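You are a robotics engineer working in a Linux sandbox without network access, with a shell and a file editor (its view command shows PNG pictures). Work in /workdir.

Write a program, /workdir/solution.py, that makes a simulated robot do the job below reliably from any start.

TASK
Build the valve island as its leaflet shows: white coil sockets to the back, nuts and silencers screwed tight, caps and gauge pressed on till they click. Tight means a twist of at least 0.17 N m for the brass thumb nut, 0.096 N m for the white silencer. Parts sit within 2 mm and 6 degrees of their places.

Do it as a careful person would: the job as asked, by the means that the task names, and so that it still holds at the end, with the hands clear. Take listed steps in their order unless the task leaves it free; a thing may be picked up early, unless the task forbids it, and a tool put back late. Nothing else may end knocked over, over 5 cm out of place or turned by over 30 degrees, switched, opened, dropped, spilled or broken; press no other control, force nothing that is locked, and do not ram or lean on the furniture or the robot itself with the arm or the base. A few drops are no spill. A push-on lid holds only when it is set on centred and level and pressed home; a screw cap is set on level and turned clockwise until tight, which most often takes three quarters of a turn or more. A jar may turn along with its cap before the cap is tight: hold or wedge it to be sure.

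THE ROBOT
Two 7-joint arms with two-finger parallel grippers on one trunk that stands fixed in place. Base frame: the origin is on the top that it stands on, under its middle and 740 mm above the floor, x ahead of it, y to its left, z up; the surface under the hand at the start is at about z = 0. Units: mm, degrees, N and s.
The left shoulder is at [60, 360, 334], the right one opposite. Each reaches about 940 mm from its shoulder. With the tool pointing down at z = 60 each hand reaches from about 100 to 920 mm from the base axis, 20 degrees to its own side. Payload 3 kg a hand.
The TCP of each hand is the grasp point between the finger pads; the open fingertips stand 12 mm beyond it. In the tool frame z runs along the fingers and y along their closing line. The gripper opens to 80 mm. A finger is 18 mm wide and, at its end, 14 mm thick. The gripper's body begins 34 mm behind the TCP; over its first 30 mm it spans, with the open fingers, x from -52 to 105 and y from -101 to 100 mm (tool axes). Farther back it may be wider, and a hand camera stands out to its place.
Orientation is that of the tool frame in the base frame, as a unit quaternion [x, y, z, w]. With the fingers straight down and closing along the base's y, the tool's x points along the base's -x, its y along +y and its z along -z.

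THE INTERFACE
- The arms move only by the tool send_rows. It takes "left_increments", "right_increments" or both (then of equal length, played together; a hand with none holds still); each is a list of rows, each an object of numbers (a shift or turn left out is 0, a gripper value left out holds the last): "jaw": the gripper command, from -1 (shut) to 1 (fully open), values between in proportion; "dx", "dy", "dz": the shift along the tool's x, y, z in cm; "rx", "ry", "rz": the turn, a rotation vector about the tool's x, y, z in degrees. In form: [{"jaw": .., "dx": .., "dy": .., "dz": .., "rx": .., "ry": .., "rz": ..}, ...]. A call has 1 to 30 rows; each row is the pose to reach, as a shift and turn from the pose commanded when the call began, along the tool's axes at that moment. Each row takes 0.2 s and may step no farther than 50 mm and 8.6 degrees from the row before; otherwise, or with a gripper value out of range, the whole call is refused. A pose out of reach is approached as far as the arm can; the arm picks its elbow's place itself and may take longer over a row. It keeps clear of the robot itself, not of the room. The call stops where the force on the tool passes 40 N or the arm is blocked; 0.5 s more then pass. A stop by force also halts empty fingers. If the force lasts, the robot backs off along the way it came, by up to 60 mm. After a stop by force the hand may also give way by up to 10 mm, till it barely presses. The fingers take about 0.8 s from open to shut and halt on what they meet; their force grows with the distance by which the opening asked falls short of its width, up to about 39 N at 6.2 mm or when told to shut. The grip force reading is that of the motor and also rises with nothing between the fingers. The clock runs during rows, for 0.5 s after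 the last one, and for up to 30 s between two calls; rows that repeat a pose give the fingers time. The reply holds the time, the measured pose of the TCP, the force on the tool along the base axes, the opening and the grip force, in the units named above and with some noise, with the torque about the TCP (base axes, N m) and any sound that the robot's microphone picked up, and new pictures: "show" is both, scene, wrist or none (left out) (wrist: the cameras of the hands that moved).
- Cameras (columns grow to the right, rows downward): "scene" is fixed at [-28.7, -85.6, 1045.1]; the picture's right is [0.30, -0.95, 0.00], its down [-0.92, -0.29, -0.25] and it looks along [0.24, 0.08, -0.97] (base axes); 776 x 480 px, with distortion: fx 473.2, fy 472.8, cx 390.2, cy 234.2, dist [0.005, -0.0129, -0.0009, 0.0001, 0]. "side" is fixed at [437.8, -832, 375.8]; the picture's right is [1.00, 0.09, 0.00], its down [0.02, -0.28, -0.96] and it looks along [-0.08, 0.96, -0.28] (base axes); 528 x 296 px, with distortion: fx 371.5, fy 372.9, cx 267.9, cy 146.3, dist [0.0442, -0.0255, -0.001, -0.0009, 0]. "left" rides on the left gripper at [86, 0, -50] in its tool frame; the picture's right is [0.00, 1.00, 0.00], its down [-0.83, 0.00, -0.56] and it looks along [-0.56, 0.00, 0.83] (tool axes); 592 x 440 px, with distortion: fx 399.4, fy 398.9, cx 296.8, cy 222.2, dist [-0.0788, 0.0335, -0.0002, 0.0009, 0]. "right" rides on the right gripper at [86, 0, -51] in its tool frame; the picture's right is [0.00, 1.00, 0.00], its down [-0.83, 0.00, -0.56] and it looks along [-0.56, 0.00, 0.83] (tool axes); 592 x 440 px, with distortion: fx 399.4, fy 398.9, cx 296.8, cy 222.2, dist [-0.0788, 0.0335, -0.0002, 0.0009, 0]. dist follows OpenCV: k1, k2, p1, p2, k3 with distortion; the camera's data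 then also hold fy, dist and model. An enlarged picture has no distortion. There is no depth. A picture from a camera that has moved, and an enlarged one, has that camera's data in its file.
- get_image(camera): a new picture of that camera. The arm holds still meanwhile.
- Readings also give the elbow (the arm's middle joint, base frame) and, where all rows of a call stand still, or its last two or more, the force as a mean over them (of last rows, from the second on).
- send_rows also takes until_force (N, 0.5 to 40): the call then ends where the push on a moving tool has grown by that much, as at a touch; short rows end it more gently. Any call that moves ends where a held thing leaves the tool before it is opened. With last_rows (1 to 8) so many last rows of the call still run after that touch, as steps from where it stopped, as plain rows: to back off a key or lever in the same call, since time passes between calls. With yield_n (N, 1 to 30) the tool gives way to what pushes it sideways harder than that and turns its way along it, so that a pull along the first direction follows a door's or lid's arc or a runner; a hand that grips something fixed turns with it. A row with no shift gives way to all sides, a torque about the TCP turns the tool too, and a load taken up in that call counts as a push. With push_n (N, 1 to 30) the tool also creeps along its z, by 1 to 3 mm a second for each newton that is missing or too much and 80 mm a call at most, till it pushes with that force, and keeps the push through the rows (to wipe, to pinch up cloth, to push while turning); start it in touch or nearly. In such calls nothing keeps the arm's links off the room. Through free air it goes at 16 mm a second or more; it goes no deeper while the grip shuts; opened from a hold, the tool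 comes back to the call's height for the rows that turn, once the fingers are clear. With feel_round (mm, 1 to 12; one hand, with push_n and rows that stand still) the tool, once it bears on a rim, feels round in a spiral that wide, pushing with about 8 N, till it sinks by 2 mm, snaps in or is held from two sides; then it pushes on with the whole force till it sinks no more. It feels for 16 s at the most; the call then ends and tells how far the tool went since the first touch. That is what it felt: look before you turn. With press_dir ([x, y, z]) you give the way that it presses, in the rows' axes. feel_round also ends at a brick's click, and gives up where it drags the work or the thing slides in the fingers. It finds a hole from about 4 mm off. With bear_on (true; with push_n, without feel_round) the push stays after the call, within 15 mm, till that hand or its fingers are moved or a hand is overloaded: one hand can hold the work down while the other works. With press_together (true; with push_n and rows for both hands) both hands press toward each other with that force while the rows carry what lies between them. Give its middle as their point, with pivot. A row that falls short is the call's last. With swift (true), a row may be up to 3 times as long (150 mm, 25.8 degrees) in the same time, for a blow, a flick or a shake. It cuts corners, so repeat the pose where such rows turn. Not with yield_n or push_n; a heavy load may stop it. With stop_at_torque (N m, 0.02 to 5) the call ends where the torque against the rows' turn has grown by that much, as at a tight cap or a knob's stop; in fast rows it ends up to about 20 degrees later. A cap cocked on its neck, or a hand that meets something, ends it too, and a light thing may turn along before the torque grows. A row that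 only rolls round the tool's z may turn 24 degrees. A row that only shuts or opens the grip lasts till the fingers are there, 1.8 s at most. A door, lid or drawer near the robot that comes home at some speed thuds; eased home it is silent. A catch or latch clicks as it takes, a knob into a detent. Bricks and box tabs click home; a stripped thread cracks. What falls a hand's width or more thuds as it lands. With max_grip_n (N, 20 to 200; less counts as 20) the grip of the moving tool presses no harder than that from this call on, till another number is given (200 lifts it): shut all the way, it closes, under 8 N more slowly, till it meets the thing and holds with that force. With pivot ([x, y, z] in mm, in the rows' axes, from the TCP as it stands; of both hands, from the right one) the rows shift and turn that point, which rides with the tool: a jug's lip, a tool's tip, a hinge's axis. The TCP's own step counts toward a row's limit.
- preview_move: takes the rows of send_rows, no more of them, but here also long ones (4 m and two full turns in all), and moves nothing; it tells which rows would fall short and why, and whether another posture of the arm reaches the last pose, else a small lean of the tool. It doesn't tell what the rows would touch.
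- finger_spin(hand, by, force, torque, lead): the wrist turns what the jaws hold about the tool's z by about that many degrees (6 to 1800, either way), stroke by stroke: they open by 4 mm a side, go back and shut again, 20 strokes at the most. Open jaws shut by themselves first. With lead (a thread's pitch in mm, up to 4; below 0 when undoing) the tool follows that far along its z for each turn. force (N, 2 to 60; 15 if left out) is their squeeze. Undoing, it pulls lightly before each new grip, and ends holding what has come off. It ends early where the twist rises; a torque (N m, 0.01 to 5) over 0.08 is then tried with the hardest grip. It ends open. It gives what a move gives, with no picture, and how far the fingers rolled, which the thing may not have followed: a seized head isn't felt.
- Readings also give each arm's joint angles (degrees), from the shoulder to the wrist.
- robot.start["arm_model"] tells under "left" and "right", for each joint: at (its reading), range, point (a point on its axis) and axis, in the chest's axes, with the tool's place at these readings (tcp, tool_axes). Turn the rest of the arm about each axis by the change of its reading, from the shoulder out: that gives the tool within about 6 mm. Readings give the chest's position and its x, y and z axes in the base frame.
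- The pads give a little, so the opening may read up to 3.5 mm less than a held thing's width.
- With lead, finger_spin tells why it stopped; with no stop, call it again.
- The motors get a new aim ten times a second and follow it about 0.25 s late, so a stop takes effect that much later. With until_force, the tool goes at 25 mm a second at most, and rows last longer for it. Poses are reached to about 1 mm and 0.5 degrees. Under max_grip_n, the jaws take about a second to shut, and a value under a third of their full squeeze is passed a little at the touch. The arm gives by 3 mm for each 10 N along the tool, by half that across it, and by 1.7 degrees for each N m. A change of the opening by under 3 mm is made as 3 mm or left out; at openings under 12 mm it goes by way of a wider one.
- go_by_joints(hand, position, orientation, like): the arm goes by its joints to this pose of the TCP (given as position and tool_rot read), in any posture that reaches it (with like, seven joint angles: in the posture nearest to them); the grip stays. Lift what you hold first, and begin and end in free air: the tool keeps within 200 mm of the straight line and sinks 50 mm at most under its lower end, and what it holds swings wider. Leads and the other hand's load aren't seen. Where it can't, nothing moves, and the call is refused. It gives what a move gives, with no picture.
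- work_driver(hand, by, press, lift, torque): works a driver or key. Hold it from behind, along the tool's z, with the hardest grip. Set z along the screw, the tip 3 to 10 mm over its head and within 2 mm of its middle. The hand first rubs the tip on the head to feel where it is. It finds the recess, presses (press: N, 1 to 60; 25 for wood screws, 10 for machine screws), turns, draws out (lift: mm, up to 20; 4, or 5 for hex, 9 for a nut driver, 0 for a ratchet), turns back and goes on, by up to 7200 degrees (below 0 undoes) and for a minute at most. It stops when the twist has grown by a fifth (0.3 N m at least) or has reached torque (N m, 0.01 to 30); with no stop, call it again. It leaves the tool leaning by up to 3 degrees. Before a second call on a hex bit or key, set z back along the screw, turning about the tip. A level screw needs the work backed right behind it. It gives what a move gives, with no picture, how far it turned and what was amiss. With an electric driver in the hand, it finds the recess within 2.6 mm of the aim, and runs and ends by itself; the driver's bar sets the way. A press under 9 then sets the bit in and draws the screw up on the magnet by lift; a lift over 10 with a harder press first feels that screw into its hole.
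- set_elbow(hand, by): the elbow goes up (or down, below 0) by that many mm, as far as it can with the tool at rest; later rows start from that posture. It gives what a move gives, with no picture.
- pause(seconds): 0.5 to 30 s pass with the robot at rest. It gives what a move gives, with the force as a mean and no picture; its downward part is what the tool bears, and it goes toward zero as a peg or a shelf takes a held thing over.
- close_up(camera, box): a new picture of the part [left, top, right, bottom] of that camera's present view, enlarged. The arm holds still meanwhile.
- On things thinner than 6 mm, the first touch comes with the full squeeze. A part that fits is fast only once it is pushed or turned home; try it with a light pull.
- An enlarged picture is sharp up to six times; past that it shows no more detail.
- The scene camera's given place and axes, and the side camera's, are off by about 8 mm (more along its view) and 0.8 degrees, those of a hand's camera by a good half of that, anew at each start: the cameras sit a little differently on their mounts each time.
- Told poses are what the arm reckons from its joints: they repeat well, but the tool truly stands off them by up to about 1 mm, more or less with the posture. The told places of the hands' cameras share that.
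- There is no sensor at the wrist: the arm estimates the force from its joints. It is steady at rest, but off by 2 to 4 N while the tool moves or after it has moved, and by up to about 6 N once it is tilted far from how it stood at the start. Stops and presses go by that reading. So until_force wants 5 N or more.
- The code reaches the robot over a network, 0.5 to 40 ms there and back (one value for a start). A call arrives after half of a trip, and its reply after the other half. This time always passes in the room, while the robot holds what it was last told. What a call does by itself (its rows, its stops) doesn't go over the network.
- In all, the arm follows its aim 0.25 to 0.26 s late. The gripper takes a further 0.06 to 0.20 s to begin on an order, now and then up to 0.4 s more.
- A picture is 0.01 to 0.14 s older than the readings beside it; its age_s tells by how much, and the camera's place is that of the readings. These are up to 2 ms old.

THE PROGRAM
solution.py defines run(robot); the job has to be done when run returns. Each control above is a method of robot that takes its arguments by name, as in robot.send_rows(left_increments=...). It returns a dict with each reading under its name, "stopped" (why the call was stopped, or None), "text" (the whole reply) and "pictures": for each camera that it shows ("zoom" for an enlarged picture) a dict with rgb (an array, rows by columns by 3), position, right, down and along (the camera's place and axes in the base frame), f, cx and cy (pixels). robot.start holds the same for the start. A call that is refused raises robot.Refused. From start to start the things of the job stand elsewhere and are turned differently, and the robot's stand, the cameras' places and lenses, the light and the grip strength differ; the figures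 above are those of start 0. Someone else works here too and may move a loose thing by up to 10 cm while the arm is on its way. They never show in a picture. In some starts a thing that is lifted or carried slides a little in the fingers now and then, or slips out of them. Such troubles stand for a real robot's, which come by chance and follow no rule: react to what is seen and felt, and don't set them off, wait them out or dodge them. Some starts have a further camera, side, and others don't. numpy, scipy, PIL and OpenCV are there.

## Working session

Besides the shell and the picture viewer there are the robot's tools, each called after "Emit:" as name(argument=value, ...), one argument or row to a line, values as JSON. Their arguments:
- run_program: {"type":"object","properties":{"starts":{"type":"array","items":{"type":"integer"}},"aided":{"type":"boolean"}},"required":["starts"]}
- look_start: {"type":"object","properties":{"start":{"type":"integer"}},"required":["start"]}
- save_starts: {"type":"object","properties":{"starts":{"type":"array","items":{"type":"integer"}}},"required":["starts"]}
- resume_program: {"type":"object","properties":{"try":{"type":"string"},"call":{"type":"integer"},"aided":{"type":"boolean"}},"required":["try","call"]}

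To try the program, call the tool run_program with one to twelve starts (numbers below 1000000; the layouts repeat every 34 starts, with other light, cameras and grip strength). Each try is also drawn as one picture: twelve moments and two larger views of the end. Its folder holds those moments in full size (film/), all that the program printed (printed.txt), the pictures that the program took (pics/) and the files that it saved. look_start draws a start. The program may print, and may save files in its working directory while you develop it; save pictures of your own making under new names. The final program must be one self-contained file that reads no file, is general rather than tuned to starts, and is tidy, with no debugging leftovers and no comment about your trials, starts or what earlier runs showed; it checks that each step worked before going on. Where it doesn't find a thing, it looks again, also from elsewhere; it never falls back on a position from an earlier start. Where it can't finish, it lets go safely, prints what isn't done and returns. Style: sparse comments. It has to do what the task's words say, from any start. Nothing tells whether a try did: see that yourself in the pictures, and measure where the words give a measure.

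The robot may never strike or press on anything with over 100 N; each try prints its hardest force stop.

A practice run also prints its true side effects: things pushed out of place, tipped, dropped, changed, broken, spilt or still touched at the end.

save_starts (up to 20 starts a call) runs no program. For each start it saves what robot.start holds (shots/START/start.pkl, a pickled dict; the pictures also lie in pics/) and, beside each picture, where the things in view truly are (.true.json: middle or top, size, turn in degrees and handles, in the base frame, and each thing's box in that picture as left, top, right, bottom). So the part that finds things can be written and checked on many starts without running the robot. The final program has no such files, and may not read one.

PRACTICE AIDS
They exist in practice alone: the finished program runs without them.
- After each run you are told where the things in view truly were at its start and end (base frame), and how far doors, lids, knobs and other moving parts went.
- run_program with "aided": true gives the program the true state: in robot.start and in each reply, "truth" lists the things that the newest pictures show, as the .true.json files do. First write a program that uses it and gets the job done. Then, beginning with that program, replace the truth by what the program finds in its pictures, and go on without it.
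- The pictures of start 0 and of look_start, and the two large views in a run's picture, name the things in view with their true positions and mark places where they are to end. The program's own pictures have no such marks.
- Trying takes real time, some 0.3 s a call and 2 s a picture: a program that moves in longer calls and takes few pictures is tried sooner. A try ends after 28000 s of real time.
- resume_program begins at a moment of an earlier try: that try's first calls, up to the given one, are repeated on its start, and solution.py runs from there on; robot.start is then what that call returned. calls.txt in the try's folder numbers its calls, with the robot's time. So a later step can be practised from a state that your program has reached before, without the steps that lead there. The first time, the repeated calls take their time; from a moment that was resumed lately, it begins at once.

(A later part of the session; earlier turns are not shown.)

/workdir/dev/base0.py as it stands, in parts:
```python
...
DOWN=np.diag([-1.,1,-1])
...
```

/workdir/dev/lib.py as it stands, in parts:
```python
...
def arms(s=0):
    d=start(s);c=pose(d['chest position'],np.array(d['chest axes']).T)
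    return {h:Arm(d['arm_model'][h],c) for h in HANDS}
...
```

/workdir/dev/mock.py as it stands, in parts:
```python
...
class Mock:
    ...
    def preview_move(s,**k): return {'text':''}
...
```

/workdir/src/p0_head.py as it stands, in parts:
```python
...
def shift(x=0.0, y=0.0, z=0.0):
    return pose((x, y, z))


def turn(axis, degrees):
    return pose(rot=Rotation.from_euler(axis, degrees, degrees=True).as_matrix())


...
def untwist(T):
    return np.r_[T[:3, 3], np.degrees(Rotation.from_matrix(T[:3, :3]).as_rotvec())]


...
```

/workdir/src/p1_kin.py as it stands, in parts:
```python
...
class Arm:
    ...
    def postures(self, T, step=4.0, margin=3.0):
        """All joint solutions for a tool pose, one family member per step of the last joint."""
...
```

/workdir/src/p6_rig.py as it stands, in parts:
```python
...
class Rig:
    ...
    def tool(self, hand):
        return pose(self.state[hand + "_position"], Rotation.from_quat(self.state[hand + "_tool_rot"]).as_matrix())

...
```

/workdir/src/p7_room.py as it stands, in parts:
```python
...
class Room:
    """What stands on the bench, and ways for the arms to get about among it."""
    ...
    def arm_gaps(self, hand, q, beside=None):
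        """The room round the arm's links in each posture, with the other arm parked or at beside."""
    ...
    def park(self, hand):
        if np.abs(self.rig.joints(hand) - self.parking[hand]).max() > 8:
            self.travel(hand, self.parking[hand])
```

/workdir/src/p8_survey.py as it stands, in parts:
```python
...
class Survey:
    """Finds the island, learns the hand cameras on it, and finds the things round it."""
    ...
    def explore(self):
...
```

```bash
cd /workdir && cat src/p6_rig.py src/p7_room.py src/p8_survey.py
```

```text
# ---------------------------------------------------------------- the robot

ROW_KEYS = ("dx", "dy", "dz", "rx", "ry", "rz")


class Rig:
    """The robot's readings, and its moves in terms of base-frame poses."""

    def __init__(self, robot):
        self.robot, self.state = robot, dict(robot.start)
        chest = pose(self.state["chest position"], np.array(self.state["chest axes"]).T)
        self.arms = {h: Arm(self.state["arm_model"][h], chest) for h in HANDS}
        self.cameras = {h: Camera() for h in HANDS}
        self.lenses = {h: View(self.state["pictures"][h], self.cameras[h]) for h in HANDS}
        self.mounts = {h: inv(self.tool(h)) @ self.lenses[h].told for h in HANDS}

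    def call(self, control, **arguments):
        try:
            reply = getattr(self.robot, control)(**arguments)
        except self.robot.Refused as refusal:
            raise Trouble(f"{control} was refused: {refusal}")
        self.state.update(reply)
        return reply

    def tool(self, hand):
        return pose(self.state[hand + "_position"], Rotation.from_quat(self.state[hand + "_tool_rot"]).as_matrix())

    def joints(self, hand):
        return np.array(self.state[hand + "_joint angles"], float)

    def opening(self, hand):
        return float(self.state[hand + "_opening"])

    def rows(self, hand, goals, step, spin=8.0):
        """Rows that lead in straight lines through the goals."""
        back, last, out = inv(self.tool(hand)), np.zeros(6), []
        for goal in goals:
            move = untwist(back @ goal)
            change = move - last
            count = int(np.ceil(max(np.linalg.norm(change[:3]) / step, np.linalg.norm(change[3:]) / spin, 0.1)))
            out += [last + change * (k + 1) / count for k in range(count)]
            last = move
        if len(out) > 30:
            return self.rows(hand, goals, 1.2 * step, min(1.2 * spin, 24.0))
        return [dict(zip(ROW_KEYS, (move * (0.1, 0.1, 0.1, 1, 1, 1)).tolist())) for move in out]

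    def can_glide(self, hand, *goals):
        reply = self.robot.preview_move(**{hand + "_increments": self.rows(hand, goals, 20)})
        return not reply.get(hand + " hand would fall short")

    def glide(self, hand, *goals, step=20.0, **options):
        return self.call("send_rows", **{hand + "_increments": self.rows(hand, goals, step)}, **options)

    def jaws(self, hand, width):
        self.call("send_rows", **{hand + "_increments": [{"jaw": float(np.clip(width / 40 - 1, -1, 1))}]})

    def swing(self, hand, T, q):
        return self.call("go_by_joints", hand=hand, position=T[:3, 3].tolist(), like=q.tolist(),
                         orientation=Rotation.from_matrix(T[:3, :3]).as_quat().tolist())

    def screens(self, hand, T, opening, joints):
        """What of the robot can block this hand's camera."""
        balls = [MAST_BALLS]
        for side, arm in self.arms.items():
            links = np.c_[arm.balls(joints[side])[0], arm.radii]
            balls += [links[arm.link_of < 5] if side == hand else links, arm.foot]
        balls = np.vstack(balls)
        return [(Balls(balls[:, :3], balls[:, 3]), np.eye(4))] + [
            (SHAPES["finger"], T @ turn("z", a) @ shift(y=opening / 2)) for a in (0, 180)]

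    def look(self, hand):
        picture = self.call("get_image", camera=hand)["pictures"][hand]
        joints = {h: self.joints(h) for h in HANDS}
        return View(picture, self.cameras[hand], self.screens(hand, self.tool(hand), self.opening(hand), joints))

    def gaze(self, hand, target, yaw, distance, slant):
        """The tool pose from which the camera sees target at that distance, slant degrees off the vertical."""
        R = turn("z", yaw) @ DOWN @ turn("y", 34 - slant)
        camera = R @ self.mounts[hand]
        return shift(*(target - distance * camera[:3, 2] - camera[:3, 3])) @ R


# ---------------------------------------------------------------- keeping clear

# Boxes in tool axes, as x, y and z ranges: body, back plate, camera, its bracket and the wrist.
BODY = np.array([[-23, 23, -101, 101, -58, -34], [-32, 32, -101, 101, -104, -58], [-52, -23, -25, 25, -90, -47],
                 [68, 96, -17, 17, -68, -32], [96, 105, -17, 17, -62, -40], [25, 70, -8, 8, -100, -58],
                 [-48, 48, -48, 48, -260, -104], [-32, 32, -92, 92, -150, -104]], float)
BOX_CORNERS = np.array([[x, y, z] for x in (0, 1) for y in (2, 3) for z in (4, 5)])
WALL, WINDOW = 420.0, -810.0


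def finger_boxes(opening):
    w = opening / 2
    one = np.array([[-9, 9, w, w + 14.5, -6, 12], [-10, 10, w, w + 21, -20, -6], [-11, 11, w, w + 28, -34, -20]])
    return np.vstack([one, one[:, [0, 1, 3, 2, 4, 5]] * (1, 1, -1, -1, 1, 1)])


class Room:
    """What stands on the bench, and ways for the arms to get about among it."""

    def __init__(self, rig):
        self.rig, self.things, self.island, self.table = rig, [], None, 0.0
        self.loads = dict.fromkeys(HANDS)
        self.parking = {}
        for hand, side in zip(HANDS, (1, -1)):
            q = rig.arms[hand].postures(shift(330, 450 * side, 500) @ DOWN)
            self.parking[hand] = q[np.argmin(np.abs(q[:, [0, 2, 4]]).sum(1))]
        self.update()

    def update(self):
        """To be called when things have come, gone or moved."""
        clouds = [apply(t.T, t.shape.cloud) for t in self.things]
        self.cloud = np.vstack(clouds + [np.zeros((0, 3))])
        self.tree = cKDTree(self.cloud)
        self.tall = cKDTree(self.cloud[self.cloud[:, 2] > self.table + 60])

    def plane_gaps(self, points):
        gap = points[..., 2] - self.table
        if self.island is not None:
            local = apply(inv(self.island), points)
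            gap = np.minimum(gap, np.minimum(WALL - local[..., 1], local[..., 0] - WINDOW))
        return gap

    def box_gaps(self, T, boxes, far=25.0):
        """Distances, up to far, from boxes in the axes of T to the things and to the table and walls."""
        corners = apply(T, boxes[:, BOX_CORNERS])
        flat = self.plane_gaps(corners).min(1)
        low, high = corners.min((0, 1)) - far, corners.max((0, 1)) + far
        near = apply(inv(T), self.cloud[((self.cloud > low) & (self.cloud < high)).all(1)])
        gaps = np.full(len(boxes), far)
        for i, box in enumerate(boxes if len(near) else ()):
            out = np.maximum(box[::2] - near, near - box[1::2])
            out = out[out.max(1) < far]
            if len(out):
                gaps[i] = min(far, (np.linalg.norm(out.clip(0), axis=1) + out.max(1).clip(None, 0)).min())
        return gaps, flat

    def hand_gaps(self, T, opening):
        """The room round the fingers, round the rest of the hand, and under the fingertips."""
        gaps, flat = self.box_gaps(T, np.vstack([finger_boxes(opening), BODY]))
        return gaps[:6].min(), min(gaps[6:].min(), flat[6:].min()), flat[:6].min()

    def arm_gaps(self, hand, q, beside=None):
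        """The room round the arm's links in each posture, with the other arm parked or at beside."""
        arm, second = self.rig.arms[hand], self.rig.arms[other(hand)]
        balls = arm.balls(q)
        fixed = np.vstack([np.c_[second.balls(self.parking[other(hand)] if beside is None else beside)[0],
                                 second.radii], second.foot])
        gap = np.minimum(arm.own_gap(q, balls), ball_gap(balls, arm.radii, fixed[:, :3], fixed[:, 3]) - 10)
        links = (arm.link_of >= 2) & (arm.link_of <= 5)
        room = np.minimum(self.plane_gaps(balls[:, links]),
                          self.tall.query(balls[:, links], distance_upper_bound=150)[0]) - arm.radii[links]
        return np.minimum(gap, room.min(1) - 10)

    def postures(self, hand, T, least=0.0):
        """The postures that reach T with room to spare, and the cost of each, the cheapest first."""
        arm = self.rig.arms[hand]
        q = arm.postures(T, 6.0)
        if not len(q):
            return q, np.zeros(0)
        gap = self.arm_gaps(hand, q)
        cost = (12 * np.exp(-arm.slack(q) / 10) + 8 * np.exp(-gap.clip(0) / 20) + (q[:, 2] / 60) ** 2
                + (q[:, 4] / 70) ** 2 + 6 * np.exp(-(q[:, 3] - arm.limits[3, 0]) / 25))
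        order = [i for i in np.argsort(cost) if gap[i] > least]
        return q[order], cost[order]

    def follow(self, hand, q, T):
        """The posture for T that is nearest to q, if there is one close by."""
        found, cost = self.postures(hand, T)
        if len(found):
            change = np.linalg.norm(found - q, axis=1)
            best = np.argmin(change + 2 * cost)
            if change[best] < 70:
                return found[best]
        return None

    def leeway(self, hand, q):
        """For each posture, by how much the room round arm, hand and load passes what a swing needs."""
        arm = self.rig.arms[hand]
        boxes = [finger_boxes(self.rig.opening(hand)), BODY]
        if self.loads[hand] is not None:
            part, held = self.loads[hand]
            corners = apply(held, part.shape.corners)
            boxes.append(np.c_[corners.min(0), corners.max(0)].reshape(1, 6))
        hands = [np.min(self.box_gaps(T, np.vstack(boxes))) for T in arm.tools(q)]
        return np.minimum(np.array(hands) - 18, self.arm_gaps(hand, q, self.rig.joints(other(hand))) - 8)

    def is_free(self, hand, a, b):
        q = np.linspace(a, b, int(np.abs(b - a).max() / 4) + 4)
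        spare = self.leeway(hand, q)
        way = np.linalg.norm(np.diff(self.rig.arms[hand].tools(q)[:, :3, 3], axis=0), axis=1).cumsum()
        way = np.r_[0, way]
        allowed = np.minimum(0, np.minimum(spare[0] - 1 + 0.1 * way, spare[-1] - 1 + 0.1 * (way[-1] - way)))
        return (spare >= allowed).all()

    def detours(self, hand, a, b):
        """Lists of postures to pass on the way from a to b, the shortest first."""
        arm = self.rig.arms[hand]
        yield []
        ends = [a, b]
        for lift in (40, 90, 170):
            raised = [self.follow(hand, q, shift(z=lift) @ arm.tools(q)[0]) for q in (a, b)]
            ends = [old if new is None else new for old, new in zip(ends, raised)]
            yield ends
        chance = np.random.default_rng(0)
        for attempt in range(40):
            middle = self.parking[hand] + chance.normal(0, 20, 7) * (attempt > 0)
            middle[6] = (a[6] + b[6]) / 2
            if arm.slack(middle) > 5:
                yield [middle] if attempt % 2 else [ends[0], middle, ends[1]]

    def travel(self, hand, q, T=None):
        """Swings the arm through free air to the posture q, which has the tool at T."""
        rig, arm, start = self.rig, self.rig.arms[hand], self.rig.joints(hand)
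        for via in self.detours(hand, start, q):
            path = [start, *via, q]
            if all(self.is_free(hand, a, b) for a, b in zip(path, path[1:])):
                break
        else:
            raise Trouble("no free way for the arm")
        stops = [p for a, b in zip(path, path[1:]) if np.abs(b - a).max() > 0.5
                 for p in np.linspace(a, b, int(np.abs((b - a) * (1, 1, 1, 1, 0.6, 0.8, 0.3)).max() / 50) + 2)[1:]]
        for i, stop in enumerate(stops):
            goal = T if T is not None and i == len(stops) - 1 else arm.tools(stop)[0]
            reply = rig.swing(hand, goal, stop)
            if reply["stopped"] or np.linalg.norm((rig.tool(hand) - goal)[:3, 3]) > 8:
                raise Trouble(f"the arm did not arrive ({reply['stopped']})")

    def reach(self, hand, T):
        """Brings the tool to T, with the other arm parked."""
        q, cost = self.postures(hand, T)
        if not len(q):
            raise Trouble("out of reach")
        self.park(other(hand))
        self.travel(hand, q[np.argmin(cost + np.linalg.norm(q - self.rig.joints(hand), axis=1) / 60)], T)

    def park(self, hand):
        if np.abs(self.rig.joints(hand) - self.parking[hand]).max() > 8:
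            self.travel(hand, self.parking[hand])


# ---------------------------------------------------------------- looking about

def calibrate(sightings, island):
    """The island's pose and the hand cameras' true mounts, from views with the manifold's pose in each."""
    cameras = list(dict.fromkeys(view.camera for view, _ in sightings))
    data = []
    for view, T in sightings:
        o = Outline(view, SHAPES["manifold"], T, (), 3.0)
        offset, merit = o.peaks(1.0)
        good = (merit > 0.55) & (abs(offset) < 1.0) & (o.own[:, 2] > -0.1)
        weight = np.sqrt(o.weight[good] / o.weight[good].sum()) * np.linalg.norm(view.eye - T[:3, 3]) / view.focal[0]
        data.append((view, o.own[good], o.normal[good], (o.uv + offset[:, None] * o.normal)[good], weight / 0.05))
    prior = np.r_[[30, 30, 30, 0.15, 0.15, 5], np.tile([8, 8, 8, 0.7, 0.7, 0.7], len(cameras))]

    def misses(x):
        T, out = island @ twist(x[:6]), [x / prior]
        for view, own, normal, seen, weight in data:
            k = 6 + 6 * cameras.index(view.camera)
            out.append(weight * ((view.project(apply(T, own), view.told @ twist(x[k:k + 6])) - seen) * normal).sum(1))
        return np.concatenate(out)

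    x = least_squares(misses, np.zeros(len(prior))).x
    for i, camera in enumerate(cameras):
        camera.fix = twist(x[6 + 6 * i:12 + 6 * i])
    return island @ twist(x[:6]), 0.05 * np.sqrt((misses(x) ** 2).sum() / len(data))


def sight_manifold(view):
    score, T = spot_manifold(view)
    if score < 0.4:
        return None
    shape = SHAPES["manifold"]
    scale = max(1.0, view.focal[0] / np.linalg.norm(view.eye - T[:3, 3]))
    T = fit([view], shape, T, free=(9, 9, 9, 1, 1, 5), spreads=scale * np.array([4, 3, 2, 1.5, 1, 0.7]))
    return T if Outline(view, shape, T).agreement() > 0.55 else None


class Survey:
    """Finds the island, learns the hand cameras on it, and finds the things round it."""

    def __init__(self, room):
        self.room, self.rig = room, room.rig
        self.views, self.sightings, self.outlooks = [], [], None

    def set_island(self, T):
        room = self.room
        room.island, room.table = T, T[2, 3] - DECK
        for thing in room.things:
            if thing.name in ("manifold", "fittings"):
                thing.T = T
        room.update()

    def locate_island(self):
        room, rig = self.room, self.rig
        T = sight_manifold(View(rig.state["pictures"]["scene"], Camera()))
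        for hand, y in (("left", 300), ("right", -100), ("left", 100), ("left", 520), ("right", -350)):
            if T is None:
                room.reach(hand, rig.gaze(hand, np.array([280, y, 0.0]), 0, 480, 0))
                T = sight_manifold(rig.look(hand))
        if T is None:
            raise Trouble("the manifold was not found")
        T = shift(*T[:2, 3], DECK) @ turn("z", yaw_of(T))
        # Until the leaflets are found, the whole back of the bench counts as taken up by them.
        room.things = [Thing("manifold", T), Thing("fittings", T)]
        room.things += [Thing("leaflet", T @ shift(u, 150, -DECK)) for u in (-220, 200, 620)]
        self.set_island(T)

    def learn_camera(self, hand):
        room, rig = self.room, self.rig

        def posture(yaw, distance, slant):
            T = rig.gaze(hand, room.island[:3, 3], yaw, distance, slant)
            q, cost = room.postures(hand, T, 10)
            if len(q) and cost[0] < 9 and min(room.hand_gaps(T, 80)) > 20:
                return q[0, 6], T
            return None

        shots = []
        for distance, slant, picks in ((200, 34, (0, 0.5, 1)), (250, 0, (0.25, 0.75)), (230, 50, (0.5,))):
            options = [p for yaw in range(0, 360, 15) if (p := posture(yaw, distance, slant))]
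            options.sort(key=lambda p: p[0])
            shots += [options[round(f * (len(options) - 1))] for f in picks if options]
        for _, T in sorted(shots, key=lambda p: p[0]):
            try:
                room.reach(hand, T)
            except Trouble:
                continue
            self.add(rig.look(hand))
        if sum(view.camera is rig.cameras[hand] for view, _ in self.sightings) < 3:
            raise Trouble(f"the {hand} camera could not be set up on the manifold")

    def add(self, view):
        self.views.append(view)
        if view.inside(view.project(self.room.island[:3, 3]), 30) and (T := sight_manifold(view)) is not None:
            self.sightings.append((view, T))

    def settle_cameras(self):
        T, miss = calibrate(self.sightings, self.room.island)
        if miss > 1.0:
            raise Trouble("the views of the manifold do not agree")
        self.set_island(T)
        mat = apply(T, [[u, v, -DECK] for u in range(-380, 380, 10) for v in range(-100, 160, 10)])
        for camera in self.rig.cameras.values():
            seen = []
            for view in self.views:
                if view.camera is camera:
                    uv = view.project(mat)
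                    seen += list(view.sample(view.smooth, uv)[self.visible(view, mat)])
                    view.cache.clear()
            camera.mat = np.log(np.median(seen, axis=0) + 8)

    def visible(self, view, points):
        seen = view.inside(view.project(points), 22)
        seen[seen] = ~view.hidden(points[seen], posed(t for t in self.room.things if t.name == "manifold"))
        return seen

    def plan_outlooks(self):
        """Poses from which a hand's camera overlooks a part of the bench, and the spots that each shows."""
        room, rig = self.room, self.rig
        spots = apply(room.island, [[u, v, 15 - DECK] for u in range(-600, 561, 20) for v in range(-340, 341, 20)])
        local = apply(inv(room.island), spots)
        self.spots = spots[(spots[:, 0] > -60) & ((local[:, 1] < 230) | (abs(abs(local[:, 0]) - 330) < 130))]
        self.outlooks = []
        for hand in HANDS:
            for u in (-430, -220, 0, 220, 400):
                for v, yaw in [(v, yaw) for v in (-190, -40, 120) for yaw in range(0, 360, 45)]:
                    T = rig.gaze(hand, apply(room.island, (u, v, -DECK)), yaw, 440, 5)
                    q, cost = room.postures(hand, T, 15)
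                    if len(q) and cost[0] < 7 and min(room.hand_gaps(T, 80)) > 24:
                        view = copy.copy(rig.lenses[hand])
                        view.told = T @ rig.mounts[hand]
                        view.screens = rig.screens(hand, T, 80, {**room.parking, hand: q[0]})
                        self.outlooks.append((hand, T, q[0], self.visible(view, self.spots)))

    def next_view(self, wanted, hands=HANDS):
        """Takes the picture that shows most of the wanted spots, and wants these less from then on."""
        rig = self.rig
        gains = [(wanted @ shown) * (hand in hands) * (1 - np.abs(q - rig.joints(hand)).max() / 1500)
                 for hand, _, q, shown in self.outlooks]
        for i in np.argsort(gains)[::-1][:6]:
            hand, T, q, shown = self.outlooks[i]
            try:
                self.room.park(other(hand))
                rig.jaws(hand, 80) if rig.opening(hand) < 75 else None
                self.room.travel(hand, q, T)
            except Trouble:
                continue
            wanted[shown] *= 0.2
            return rig.look(hand)
        raise Trouble("no place to look from")

    def explore(self):
        self.locate_island()
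        self.plan_outlooks()
        wanted = np.ones(len(self.spots))
        for hand, side in zip(HANDS, (1, -1)):
            self.learn_camera(hand)
            mine = wanted * (side * self.spots[:, 1] > -60)
            for _ in range(5):
                if max(mine @ shown for h, _, _, shown in self.outlooks if h == hand) < 60:
                    break
                self.add(self.next_view(mine, [hand]))
                wanted[self.visible(self.views[-1], self.spots)] *= 0.2
        self.settle_cameras()
```

```bash
cd /workdir && cat dev/lib.py dev/mock.py dev/t_survey.py dev/build.py dev/det0.py dev/sheet.py; ls runs; ls runs/005_start10 | head; cat solution.py | head -120
```

```text
import sys,pickle,json,time,glob
sys.path.insert(0,'/workdir/dev')
for _f in sorted(glob.glob('/workdir/src/p*.py')): exec(compile(open(_f).read(),_f,'exec'))
from sheet import sheet
np.set_printoptions(precision=2,suppress=True,linewidth=200)
def start(s): return pickle.load(open(f'/workdir/shots/{s}/start.pkl','rb'))
def things(s):
    seen={}
    for f in glob.glob(f'/workdir/shots/{s}/pics/*.true.json'):
        for t in json.load(open(f))['things']: seen[(t['name'],tuple(t['centre']))]=t
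    return list(seen.values())
def arms(s=0):
    d=start(s);c=pose(d['chest position'],np.array(d['chest axes']).T)
    return {h:Arm(d['arm_model'][h],c) for h in HANDS}
def views_of(run,cams=None):
    cams=cams or {}
    out=[]
    for p in pickle.load(open(f'/workdir/runs/{run}/log.pkl','rb')):
        v=View(p,cams.setdefault(p['cam'],Camera()));v.p=p;out.append(v)
    return out
def overlay(view,items,z=4,pad=12,others=(),box=None):
    O=[Outline(view,s,T,[*others,*[x for x in items if x[1] is not T]]) for s,T in items]
    uv=np.vstack([o.uv for o in O]+[np.zeros((0,2))])
    if box is None:
        if len(uv)==0: return view.rgb
        lo=np.maximum(uv.min(0)-pad,0).astype(int);hi=np.minimum(uv.max(0)+pad,(view.width,view.height)).astype(int)
    else: lo,hi=np.array(box[:2]),np.array(box[2:])
    im=cv2.resize(view.rgb[lo[1]:hi[1],lo[0]:hi[0]],None,fx=z,fy=z,interpolation=cv2.INTER_CUBIC)
    for p in uv: cv2.circle(im,tuple((((p-lo+.5)*z-.5)*8).astype(int).tolist()),int(8*max(1,z/4)),(255,0,255),-1,cv2.LINE_AA,3)
    return im
"""Kinematic stand-in for the robot with a flat-shaded renderer, for catching logic errors offline."""
from lib import *
RGB={None:(150,150,140),'black':(40,40,37),'white':(190,188,175),'orange':(184,103,47),'red':(136,48,40),'green':(49,106,69),'blue':(50,80,127),'brass':(135,100,45),'yellow':(169,137,32)}
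ALIAS={'orange seal plate':'seal','black blanking block':'block','clamp bar':'bar','solenoid coil':'coil','brass thumb nut':'nut','yellow coil cap':'cap'}
def truth_pose(t):
    n=ALIAS.get(t['name'],t['name']);R=turn('z',t['yaw'])
    return n,shift(*t['centre'])@R@shift(*-SHAPES[n].middle)
def faces(solid):
    if not hasattr(solid,'F'):
        solid.F=[]
        for p in solid.planes:
            c=solid.corners[abs(solid.corners@p[:3]+p[3])<2e-3];c=np.unique(c.round(4),axis=0)
            if len(c)<3: continue
            a=unit(c[0]-c.mean(0));b=np.cross(p[:3],a);d=c-c.mean(0);solid.F.append((c[np.argsort(np.arctan2(d@b,d@a))],p[:3]))
    return solid.F
def render(view,items,island,rng):
    K=2;H,W=view.height*K,view.width*K
    if not hasattr(view.camera,'rays'):
        g=np.stack(np.meshgrid((np.arange(W)+.5)/K-.5,(np.arange(H)+.5)/K-.5),-1).reshape(-1,1,2)
        xy=cv2.undistortPoints((g-view.centre)/view.focal,np.eye(3),view.dist).reshape(H,W,2);view.camera.rays=np.dstack([xy,np.ones((H,W))]).astype(np.float32)
    F=view.frame;r=view.camera.rays@F[:3,:3].T.astype(np.float32);eye=F[:3,3]
    z=np.where(r[...,2]<-1e-3,-eye[2]/np.minimum(r[...,2],-1e-3),1e4).astype(np.float32)
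    B=inv(island);p=(r*z[...,None]+eye.astype(np.float32))@B[:2,:3].T.astype(np.float32)+B[:2,3].astype(np.float32)
    im=np.empty((H,W,3),np.float32);im[:]=(150,145,125)
    im[(abs(p[...,0])<405)&(p[...,1]>-115)&(p[...,1]<420)]=(78,86,88);im[(p[...,0]>425)&(p[...,1]>-115)&(p[...,1]<420)]=(90,100,68)
    def poly(X,n,col,bias=0):
        if (apply(inv(F),X)[:,2]<8).any() or n@(eye-X[0])<=0: return
        X=np.vstack([np.linspace(a,b,int(np.linalg.norm(b-a)/15)+1,endpoint=False) for a,b in zip(X,np.roll(X,-1,0))])
        uv=(view.project(X)+.5)*K-.5;lo=np.maximum(np.floor(uv.min(0)),0).astype(int);hi=np.minimum(np.ceil(uv.max(0))+1,(W,H)).astype(int)
        if (hi<=lo).any(): return
        m=np.zeros((hi[1]-lo[1],hi[0]-lo[0]),np.uint8);cv2.fillPoly(m,[((uv-lo)*16).round().astype(np.int32)],1,shift=4)
        S=np.s_[lo[1]:hi[1],lo[0]:hi[0]];d=(n@(X[0]-eye))/np.minimum(r[S]@n.astype(np.float32),-1e-4)-bias
        m=(m>0)&(d<z[S]);z[S][m]=d[m];im[S][m]=col
    for name,shape,T in items:
        c=apply(T,shape.middle)
        if shape.radius<60 and not view.inside(view.project(c),-150): continue
        for s in shape.solids:
            col=np.array(RGB[s.colour]if name not in('leaflet','finger','rack') else {'leaflet':(200,198,185),'finger':(45,42,40),'rack':(120,120,110)}[name],float)
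            for c,n in faces(s):
                n=T[:3,:3]@n;poly(apply(T,c),n,col*(.72+.28*n[2]+.12*n[1]+.06*n[0]))
        h=shape.edges[shape.edge_tones==1]
        for k in range(0,len(h)-15,16): poly(apply(T,h[k:k+16,0]),T[:3,:3]@h[k,2],(14,14,14),.6)
    im=cv2.GaussianBlur(cv2.resize(im,(view.width,view.height),interpolation=cv2.INTER_AREA),(0,0),.7)
    return np.clip(im+rng.normal(0,1.5,im.shape),0,255).astype(np.uint8)
class Mock:
    class Refused(Exception): pass
    def __init__(s,n,extra=None):
        s.start=start(n);s.A=arms(n);s.rng=np.random.default_rng(n);s.t=0;s.n=0;s.pics=0
        s.q={h:np.array(s.start[h+'_joint angles']) for h in HANDS};s.T={h:s.A[h].tools(s.q[h])[0] for h in HANDS};s.op=dict.fromkeys(HANDS,80.);s.held=dict.fromkeys(HANDS)
        M=pickle.load(open('/workdir/tmp/Ms.pkl','rb'))[n] if n!=4 else shift(290,420,0)
        s.M=shift(*M[:2,3],28)@turn('z',-90);s.things=[Thing('manifold',s.M),Thing('fittings',s.M),Thing('leaflet',s.M@shift(0,215,-28)),Thing('leaflet',s.M@shift(691,213,-28))]
        s.things+=[Thing(*truth_pose(t)) for t in things(n)]
        S=[t for t in s.things if t.name=='seal'];s.things.append(Thing('rack',shift(*np.mean([t.T[:2,3] for t in S],0),0)@turn('z',yaw_of(S[0].T))))
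        def free(name,R,box):
            for i in range(999):
                t=Thing(name,s.M@shift(s.rng.uniform(*box[:2]),s.rng.uniform(*box[2:]),-28)@turn('z',s.rng.uniform(-30,30) if name=='holder' else s.rng.uniform(0,360))@R);t.T=resting(t.shape,t.T,0)
                if t.T[0,3]>110 and all(o.shape.depth(apply(inv(o.T)@t.T,t.shape.cloud)).min()>4 for o in s.things): s.things.append(t);return t
        H=free('holder',np.eye(4),(200,300,60,190));free('gauge',np.eye(4),(250,400,-100,280))
        for i in range(3-sum(t.name=='cap' for t in s.things)): free('cap',np.eye(4),(0,400,-150,200))
        free('silencer',KINDS['silencer'].fallen[0],(-100,250,-150,190))
        if n%2: free('silencer',KINDS['silencer'].fallen[0],(-100,250,-150,190))
        else: s.things.append(Thing('silencer',H.T@shift(z=15)))
        s.cam={}
        for h in HANDS:
            v=View(s.start['pictures'][h],Camera());v.camera.fix=twist(s.rng.normal(0,1,6)*(4,4,4,.4,.4,.4))
            T=pose(s.start[h+'_position'],Rotation.from_quat(s.start[h+'_tool_rot']).as_matrix());s.cam[h]=(v,inv(T)@v.told)
        s.hits=[]
    def reply(s,dt=0,stopped=None,**k):
        s.t+=dt;s.n+=1;r=dict(time_s=s.t,stopped=stopped,text='',pictures={},**k)
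        for h in HANDS:
            r.update({h+'_position':s.T[h][:3,3].tolist(),h+'_tool_rot':Rotation.from_matrix(s.T[h][:3,:3]).as_quat().tolist(),h+'_joint angles':s.q[h].tolist(),h+'_opening':s.op[h],h+'_gripper_force':40. if s.held[h] else 0.,h+'_wrist_force':[0,0,0],h+'_wrist_torque':[0,0,0]})
        return r
    def put(s,h,T,like):
        q=s.A[h].postures(T,1.,.2)
        if not len(q): return False
        s.q[h]=q[np.argmin(np.linalg.norm(q-like,axis=1))];s.T[h]=T
        if s.held[h]: s.held[h][0].T=T@s.held[h][1]
        return True
    def go_by_joints(s,hand,position,orientation,like):
        q=s.q[hand]
        if not s.put(hand,pose(position,Rotation.from_quat(orientation).as_matrix()),np.array(like)): raise s.Refused('no posture')
        return s.reply(.8+abs(q-s.q[hand]).max()/50)
    def preview_move(s,**k): return {'text':''}
    def get_image(s,camera):
        v,m=s.cam[camera];v.told=s.T[camera]@m;s.pics+=1
        items=[(t.name,t.shape,t.T) for t in s.things]+[('finger',SHAPES['finger'],s.T[camera]@turn('z',a)@shift(y=s.op[camera]/2+1)) for a in(0,180)]
        p=dict(s.start['pictures'][camera]);p.update(rgb=render(v,items,s.M,s.rng),position=v.told[:3,3],right=v.told[:3,0],down=v.told[:3,1],along=v.told[:3,2])
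        r=s.reply();r['pictures']={camera:p};return r
    def pause(s,seconds): return s.reply(seconds)
from mock import *
for n in eval(sys.argv[1]):
    m=Mock(n);t=time.time();rig=Rig(m);room=Room(rig);sv=Survey(room);sv.explore()
    print(n,'t',round(time.time()-t,1),'sim',round(m.t),m.n,m.pics,len(sv.sightings),len(sv.outlooks),untwist(inv(m.M)@room.island),[untwist(inv(m.cam[h][0].camera.fix)@rig.cameras[h].fix) for h in HANDS])
    cov=sum(sv.visible(v,sv.spots).astype(int) for v in sv.views);print('cover',np.bincount(cov.clip(0,3))/len(cov))
sheet([v.rgb for v in sv.views],'/workdir/tmp/a.png',5,355,264)
import glob,sys
def text(extra=()):
    return ''.join(open(f).read() for f in sorted(glob.glob('/workdir/src/p*.py'))+list(extra))
if __name__=='__main__':
    open('/workdir/solution.py','w').write(text(sys.argv[1:]))
from tone import *
def screens(v,A):
    r=v.p['read'];h=v.p['cam'];T=pose(r[h+'_position'],Rotation.from_quat(r[h+'_tool_rot']).as_matrix());o=r[h+'_opening']/2
    out=[(SHAPES['finger'],T@turn('z',a)@shift(y=o)) for a in(0,180)]
    for k,a in A.items():
        b=a.balls(np.array(r[k+'_joint angles']))[0];keep=a.link_of<(5 if k==h else 9)
        out.append((Balls(np.vstack([b[keep],a.foot[:,:3]]),np.r_[a.radii[keep],a.foot[:,3]]),np.eye(4)))
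    out.append((Balls(MAST_BALLS[:,:3],MAST_BALLS[:,3]),np.eye(4)))
    v.screens=out
Ms=pickle.load(open('/workdir/tmp/Ms.pkl','rb'));out=[]
for s in(22,5):
    vs=views_of(f'005_start{s}')[:4];A=arms(s)
    for v in vs: screens(v,A)
    M=shift(*Ms[s][:2,3],28)@turn('z',-90)
    for v in vs:
        v.camera=Camera()
    for h in HANDS:
        c=Camera();sp=[(spot_manifold(v),v) for v in vs if v.p['cam']==h];(sc,T),v=max(sp,key=lambda x:x[0][0])
        T=fit([v],SHAPES['manifold'],T,free=(9,9,9,.5,.5,5));c.fix=inv(v.told)@M@inv(T)@v.told;print(h,sc,untwist(c.fix))
        for v in vs:
            if v.p['cam']==h:v.camera=c
    learn(vs,M);t0=time.time()
    known=[Thing('manifold',M),Thing('fittings',M),find_leaflet(vs,M,(-380,-100)),find_leaflet(vs,M,(420,540))]
    print([(untwist(inv(M)@k.T)[[0,1,5]],round(k.score,1)) for k in known[2:]],time.time()-t0)
    for n,l in(('holder',0),('bar',14)):
        k=find_drilled(vs,n,known,l);print(n,k and (k.centre,k.score),time.time()-t0)
        if k: known.append(k)
    for n,kind in KINDS.items():
        if n=='bar':continue
        c=candidates(vs,n,known,14 if n=='seal' else 0);acc=[]
        for k in c:
            if not any(overlap(k,a) for a in acc): acc.append(k)
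        print(n,[(k.centre[:2].round().tolist(),round(yaw_of(k.T)),round(k.score,2)) for k in acc],round(time.time()-t0,1))
        known+=[k for k in acc if k.score>.45][:kind.count]
    print([(t['name'][:9],t['centre'][:2],t['yaw']) for t in things(s)])
    out+=[overlay(v,posed(known[2:]),2,box=(0,0,592,440)) for v in vs[:3]]
sheet(out,'/workdir/tmp/a.png',2,888,660)
import pickle,sys,cv2,numpy as np
def sheet(ims,out='tmp/a.png',cols=3,w=592,h=440,labels=None):
    L=[]
    for i,im in enumerate(ims):
        s=min(w/im.shape[1],h/im.shape[0]);im=cv2.resize(im,None,fx=s,fy=s,interpolation=cv2.INTER_CUBIC if s>1 else cv2.INTER_AREA)
        c=np.zeros((h,w,3),np.uint8);c[:im.shape[0],:im.shape[1]]=im[:h,:w]
        if labels: cv2.putText(c,str(labels[i]),(5,16),0,.55,(255,0,255),2)
        L.append(c)
    while len(L)%cols:L.append(L[0]*0)
    cv2.imwrite(out,np.vstack([np.hstack(L[i:i+cols]) for i in range(0,len(L),cols)])[:,:,::-1])
if __name__=='__main__':
    L=pickle.load(open(sys.argv[1]+'/log.pkl','rb'));idx=eval(sys.argv[2]) if len(sys.argv)>2 else range(len(L))
    kw=eval('dict(%s)'%(sys.argv[3] if len(sys.argv)>3 else ''))
    sheet([L[i]['rgb'] for i in idx],labels=[f"{i} {L[i]['tag']}" for i in idx],**kw)
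003_start10
004_start10
005_start10
005_start22
005_start44
005_start5
calls.txt
film
film.png
log.pkl
pics
printed.txt
solution.py
import numpy as np, cv2, pickle, time
from scipy.spatial.transform import Rotation as Rot
np.set_printoptions(precision=2,suppress=True,linewidth=200)
def Rz(a): return Rot.from_euler('z',a,degrees=True).as_matrix()
def Ry(a): return Rot.from_euler('y',a,degrees=True).as_matrix()
def Rx(a): return Rot.from_euler('x',a,degrees=True).as_matrix()
DOWN=np.diag([-1.,1,-1])
def down(yaw,pitch=0): return Rz(yaw)@DOWN@Ry(pitch)
class B:
    def __init__(s,robot):
        s.r=robot; s.last=dict(robot.start); s.log=[]
        s.cmd={h:s.pose(h) for h in('left','right')}
    def pose(s,h): return np.array(s.last[h+'_position'],float),Rot.from_quat(s.last[h+'_tool_rot']).as_matrix()
    def upd(s,r):
        s.last.update({k:v for k,v in r.items() if k!='pictures'}); return r
    def rows(s,h,p,R,step=40,rstep=8,jaw=None,base=None):
        p0,R0=base or s.cmd[h]
        d=R0.T@(np.array(p,float)-p0); w=Rot.from_matrix(R0.T@R).as_rotvec(degrees=True)
        n=int(max(1,np.ceil(np.linalg.norm(d)/step),np.ceil(np.linalg.norm(w)/rstep)))
        out=[]
        for i in range(1,n+1):
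            f=i/n
            o=dict(dx=d[0]*f/10,dy=d[1]*f/10,dz=d[2]*f/10,rx=w[0]*f,ry=w[1]*f,rz=w[2]*f)
            if jaw is not None:o['jaw']=jaw
            out.append({k:float(v) for k,v in o.items()})
        return out
    def move(s,h,p,R=None,step=40,rstep=8,jaw=None,hold=0,verbose=True,**kw):
        if R is None:R=s.cmd[h][1]
        p=np.array(p,float)
        rows=s.rows(h,p,R,step,rstep,jaw)
        if len(rows)+hold>30:
            p0,R0=s.cmd[h]
            s.move(h,(p+p0)/2,R0@Rot.from_rotvec(Rot.from_matrix(R0.T@R).as_rotvec()/2).as_matrix(),step,rstep,jaw,0,False,**kw)
            return s.move(h,p,R,step,rstep,jaw,hold,verbose,**kw)
        rows+= [rows[-1]]*hold
        r=s.upd(s.r.send_rows(**{h+'_increments':rows},**kw))
        s.cmd[h]=(p,R) if not r['stopped'] else s.pose(h)
        if verbose:
            q,Q=s.pose(h)
            print(h,'t',r['time_s'],'to',p,'err',q-p,Rot.from_matrix(Q@R.T).as_rotvec(degrees=True),'F',r[h+'_wrist_force'],'op',r[h+'_opening'],r[h+'_gripper_force'],'q',r[h+'_joint angles'],r['stopped'] or '')
        return r
    def jaw(s,h,mm,n=1,**kw):
        r=s.upd(s.r.send_rows(**{h+'_increments':[dict(jaw=mm/40-1)]*n},**kw))
        print(h,'jaw',mm,'->',r[h+'_opening'],r[h+'_gripper_force'],r[h+'_wrist_force'],r['stopped'] or ''); return r
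    def pic(s,cam,box=None,tag=''):
        r=s.r.get_image(camera=cam) if box is None else s.r.close_up(camera=cam,box=[int(v) for v in box])
        s.upd(r)
        p=r['pictures'][cam if box is None else 'zoom']
        p=dict(p);p['tag']=tag;p['cam']=cam;p['box']=box;p['read']={k:v for k,v in s.last.items() if k not in('pictures','arm_model')}
        s.log.append(p); return p
    def look_pose(s,target,yaw,dist,elev):
        # camera looks at target from dist, its axis elev degrees off the vertical
        R=down(yaw,34.1-elev)
        ax=R@np.array([-.56,0,.828]); c=np.array(target,float)-dist*ax
        return c-R@np.array([86,0,-50.]),R
    def save(s,name='log.pkl'): pickle.dump(s.log,open(name,'wb'))
def px(p,X):
    Y=np.array([p['right'],p['down'],p['along']])@(np.array(X,float)-p['position']);return Y[:2]/Y[2]*p['f']+[p['cx'],p['cy']],Y[2]
def zoom_at(b,cam,X,wmm,tag=''):
    p=b.r.start['pictures'][cam];u,z=px(p,X);H,W=p['rgb'].shape[:2]
    w=max(wmm*p['f']/z,W/6)/2;h=w*H/W
    u=np.clip(u,[w,h],[W-w,H-h]);t=time.time()
    r=b.pic(cam,(u[0]-w,u[1]-h,u[0]+w,u[1]+h),tag);print('pic',cam,tag,round(time.time()-t,1))
def wpic(b,h,box=None,tag=''):
    t=time.time();b.pic(h,box,tag);print('pic',h,tag,round(time.time()-t,1))
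def fine(b,h,p,R=None):
    R=b.cmd[h][1] if R is None else R
    b.move(h,p,R,hold=2,verbose=False)
    for i in range(2):
        q,Q=b.pose(h);e=q-p
        if np.abs(e).max()<.15:break
        b.cmd[h]=(q,b.cmd[h][1]);b.move(h,p,R,hold=2,verbose=False)
    print('fine',b.pose(h)[0]-p,Rot.from_matrix(b.pose(h)[1]@R.T).as_rotvec(degrees=True),b.last[h+'_joint angles'])
def go(b,h,p,R,z=170,jaw=None):
    q=b.cmd[h][0]
    if q[2]<z:b.move(h,[q[0],q[1],z],step=25,verbose=False)
    b.move(h,[p[0],p[1],max(z,p[2])],R,jaw=jaw,verbose=False)
def pick(b,h,xy,z,yaw,op):
    go(b,h,[*xy,z],down(yaw),jaw=op/40-1)
    fine(b,h,[*xy,z+45]);b.move(h,[*xy,z],step=8,hold=2)
    b.jaw(h,0);b.move(h,[*xy,z+30],step=8,hold=2)
def truth(b,name): return [t for t in b.r.start['truth'] if t['name']==name]
def expA(b):
    h='right';S=np.array([400,-400,250.])
    go(b,h,S,down(0),250);zoom_at(b,'side',S+[0,0,110],620,'hand0');zoom_at(b,'side',S+[-25,0,30],230,'hand0z')
    b.move(h,S,down(90),jaw=-.4,hold=3);zoom_at(b,'side',S+[0,0,110],620,'hand90');zoom_at(b,'side',S+[0,0,10],130,'hand90z')
    zoom_at(b,'side',[0,0,130],600,'pillar');zoom_at(b,'side',[570,0,130],560,'leaflet')
    zoom_at(b,'side',[400,-200,20],130,'holder');zoom_at(b,'side',[510,-230,20],130,'gauge')
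    for name,k,z,dy,op in[('solenoid coil',2,28,0,55),('brass thumb nut',1,14,0,45),('yellow coil cap',1,14,0,35),('green valve',0,38,0,70)]:
        t=truth(b,name)[k];yaw=(t['yaw']+dy)%180 if name in('solenoid coil','green valve') else 0
        pick(b,h,t['centre'][:2],z,yaw,op)
        go(b,h,S,down(yaw),200)
        S2=np.array([400,-500,300.])
        b.move(h,S2,down(90));zoom_at(b,'side',S2,100,name+' side');wpic(b,h,(148,220,444,440),name)
        b.move(h,S2,down(90,60));zoom_at(b,'side',S2,100,name+' under')
        b.move(h,S,down(90))
        go(b,h,[*t['centre'][:2],z],down(yaw),200);b.move(h,[*t['centre'][:2],z+10]);b.move(h,[*t['centre'][:2],z+.3],step=3,hold=1);b.jaw(h,op)
def seat(b,h,p,dz,f=6):
    r=b.move(h,np.array(p)-[0,0,dz],step=1.2,until_force=f);print(r['text'].split('\n')[-3:])
    r=b.upd(b.r.pause(seconds=.5));print('   at',b.pose(h)[0]-p,r[h+'_wrist_force'],r[h+'_wrist_torque'])
def short(r,h): return [l for l in r['text'].split('\n') if not l.startswith(('chest','left' if h=='right' else 'right',h+'_joint',h+'_elbow'))]
def expB(b):
    h='right';M=np.array([293.,29.65,28.7]);W=lambda u,v,z:M+[v,-u,z]
    # seal to station 2
    t=truth(b,'orange seal plate')[3];yaw=t['yaw']%180
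    pick(b,h,t['centre'][:2],26,yaw,66);wpic(b,h,None,'seal held')
    go(b,h,W(-17,0,30),down(90));fine(b,h,W(-17,0,30));wpic(b,h,None,'seal hover')
    seat(b,h,W(-17,0,12.3),0);b.jaw(h,60);b.move(h,W(-17,0,60),step=10);wpic(b,h,None,'seal placed')
    t=truth(b,'green valve')[0];yaw=t['yaw']%180
    pick(b,h,t['centre'][:2],38,yaw,70)
    go(b,h,W(-17,0,55),down(90));fine(b,h,W(-17,0,55));wpic(b,h,None,'valve hover')
    seat(b,h,W(-17,0,42.5),2);b.jaw(h,60);b.move(h,W(-17,0,100),step=10);wpic(b,h,None,'valve placed')
    # silencer from the holder
    p=b.r.start['pictures']['scene']
    for name,xy,z in[('sil',SIL,55),('gauge',GAU,30)]:
        go(b,h,[*xy,z],down(0),jaw=1);b.move(h,[*xy,z+50]);wpic(b,h,None,name)
        b.move(h,[*xy,z+50],down(90 if name=='sil' else 35));wpic(b,h,None,name)
    wpic(b,'scene',None,'end')
def expC(b):
    for h,T,yaw in[('right',[400,-250,0],0),('right',[150,-100,0],60),('left',[400,400,0],0),('left',[150,600,0],0)]:
```

View /workdir/start0/pics/000_scene.png

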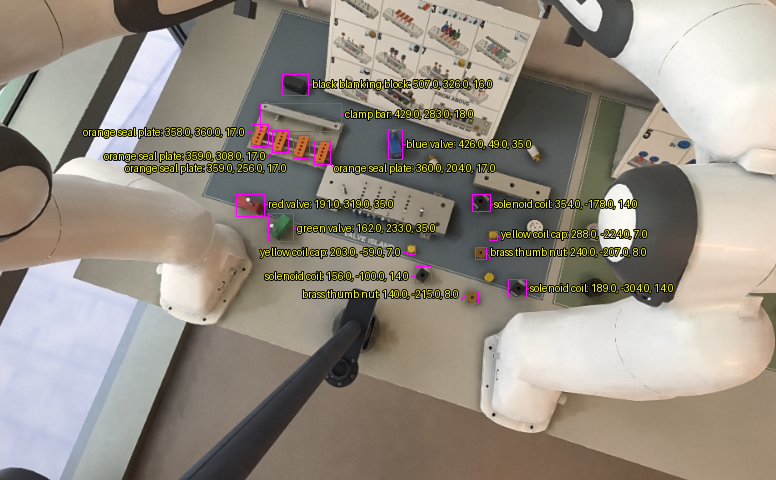

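```bash
cd /workdir && df -h . | tail -1; ls runs/005_start10/pics | head -8; cat runs/005_start10/pics/$(ls runs/005_start10/pics | grep json | tail -1) | head -c 900; echo; head -5 runs/005_start10/calls.txt | cut -c1-200; grep -n "get_image\|close_up" runs/005_start10/calls.txt | head -5 | cut -c1-150; python3 -c "
import pickle,cv2,glob,numpy as np
L=pickle.load(open('runs/005_start10/log.pkl','rb'));F=sorted(glob.glob('runs/005_start10/pics/*.png'));print(len(L),len(F),F[-1]);a=cv2.imread(F[-1])[:,:,::-1];print(a.shape,L[-1]['rgb'].shape,np.abs(a.astype(int)-L[-1]['rgb']).max());print([k for k in L[-1]]);print(list(L[-1]['read']))"
```

```text
/dev/vda        252G  1.7G   80G   3% /
000_left.json
000_left.png
000_right.json
000_right.png
000_scene.json
000_scene.png
000_side.json
000_side.png
{"position": [-40.3, -76.5, 1123.7], "right": [0.2935, -0.956, 0.0], "down": [-0.8897, -0.2731, -0.3658], "along": [0.3497, 0.1073, -0.9307], "f": 655.6, "cx": 390.2, "cy": 234.2, "fy": 655.0, "dist": [0.005, -0.0129, -0.0009, 0.0001, 0], "model": "radial", "age_s": 0.033}
1 2.0 s send_rows
2 5.7 s send_rows
3 7.3 s send_rows
4 8.4 s send_rows
5 9.6 s send_rows
9:9 15.2 s get_image
15:15 22.3 s get_image
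20:20 29.9 s get_image
34:34 48.5 s get_image
39:39 54.5 s get_image
10 14 runs/005_start10/pics/063_scene.png
(480, 776, 3) (480, 776, 3) 0
['position', 'right', 'down', 'along', 'f', 'cx', 'cy', 'fy', 'dist', 'model', 'age_s', 'rgb', 'tag', 'cam', 'box', 'read']
['stopped', 'text', 'time_s', 'left_position', 'left_tool_rot', 'left_wrist_force', 'left_wrist_torque', 'left_opening', 'left_gripper_force', 'left_joint angles', 'left_elbow', 'right_position', 'right_tool_rot', 'right_wrist_force', 'right_wrist_torque', 'right_opening', 'right_gripper_force', 'right_joint angles', 'right_elbow', 'chest position', 'chest axes', 'truth', "left joints allow a turn about the tool's z of", "right joints allow a turn about the tool's z of", 'left_mean force', 'right_mean force', 'taken', 'right hand out of reach, approached as far as the arm can', 'stopped in row 3 (right hand)']
```

```bash
cd /workdir && cat > dev/logwrap.py <<'EOF'


import pickle as _pickle, time as _time, traceback as _tb
class _Log:
    def __init__(s, robot):
        s.r, s.Refused, s.start, s.n = robot, robot.Refused, robot.start, 0
        s.f = open("calls.pkl", "wb"); s.put("start", {}, robot.start, 0)
    def put(s, name, args, reply, dt):
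        reply = dict(reply)
        if "pictures" in reply: reply["pictures"] = {c: {k: v for k, v in p.items() if k != "rgb"} for c, p in reply["pictures"].items()}
        _pickle.dump((name, args, reply, dt), s.f); s.f.flush()
    def __getattr__(s, name):
        def f(**k):
            t = _time.time(); s.n += 1
            try: r = getattr(s.r, name)(**k)
            except s.Refused as e:
                s.put(name, k, {"refused": str(e)}, _time.time() - t); raise
            s.put(name, k, r, _time.time() - t); return r
        return f
_run = run
def run(robot):
    t, c = _time.time(), _time.process_time()
    try: _run(_Log(robot))
    except Exception: print(_tb.format_exc()[-900:])
    print("wall", round(_time.time() - t), "cpu", round(_time.process_time() - c))
EOF
mkdir -p exp && cat > exp/e1.py <<'EOF'

def run(robot):
    rig = Rig(robot); room = Room(rig); sv = Survey(room)
    sv.explore()
    print("views", len(sv.views), "sight", len(sv.sightings), "t", rig.state["time_s"], np.round(untwist(room.island), 1))
    rng = np.random.default_rng(int(abs(room.island[1, 3]) * 100))
    for h in HANDS: room.park(h)
    n = 0
    while n < 40:
        h = HANDS[n % 2]; arm = rig.arms[h]
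        T = shift(rng.uniform(20, 200), rng.uniform(-450, 450), 25) @ turn("z", rng.uniform(0, 360)) @ turn("y", rng.uniform(0, 35)) @ turn("z", rng.uniform(0, 360)) @ DOWN
        q = arm.postures(T, 6.0)
        if not len(q): continue
        g = room.arm_gaps(h, q).max()
        if not -45 < g < 25: continue
        n += 1
        robot.preview_move(**{h + "_increments": [dict(zip(ROW_KEYS, (untwist(inv(rig.tool(h)) @ T) * (.1, .1, .1, 1, 1, 1)).tolist()))]})
EOF
python3 dev/build.py exp/e1.py dev/logwrap.py && python3 -c "import solution"
```

```text
(no output)
```

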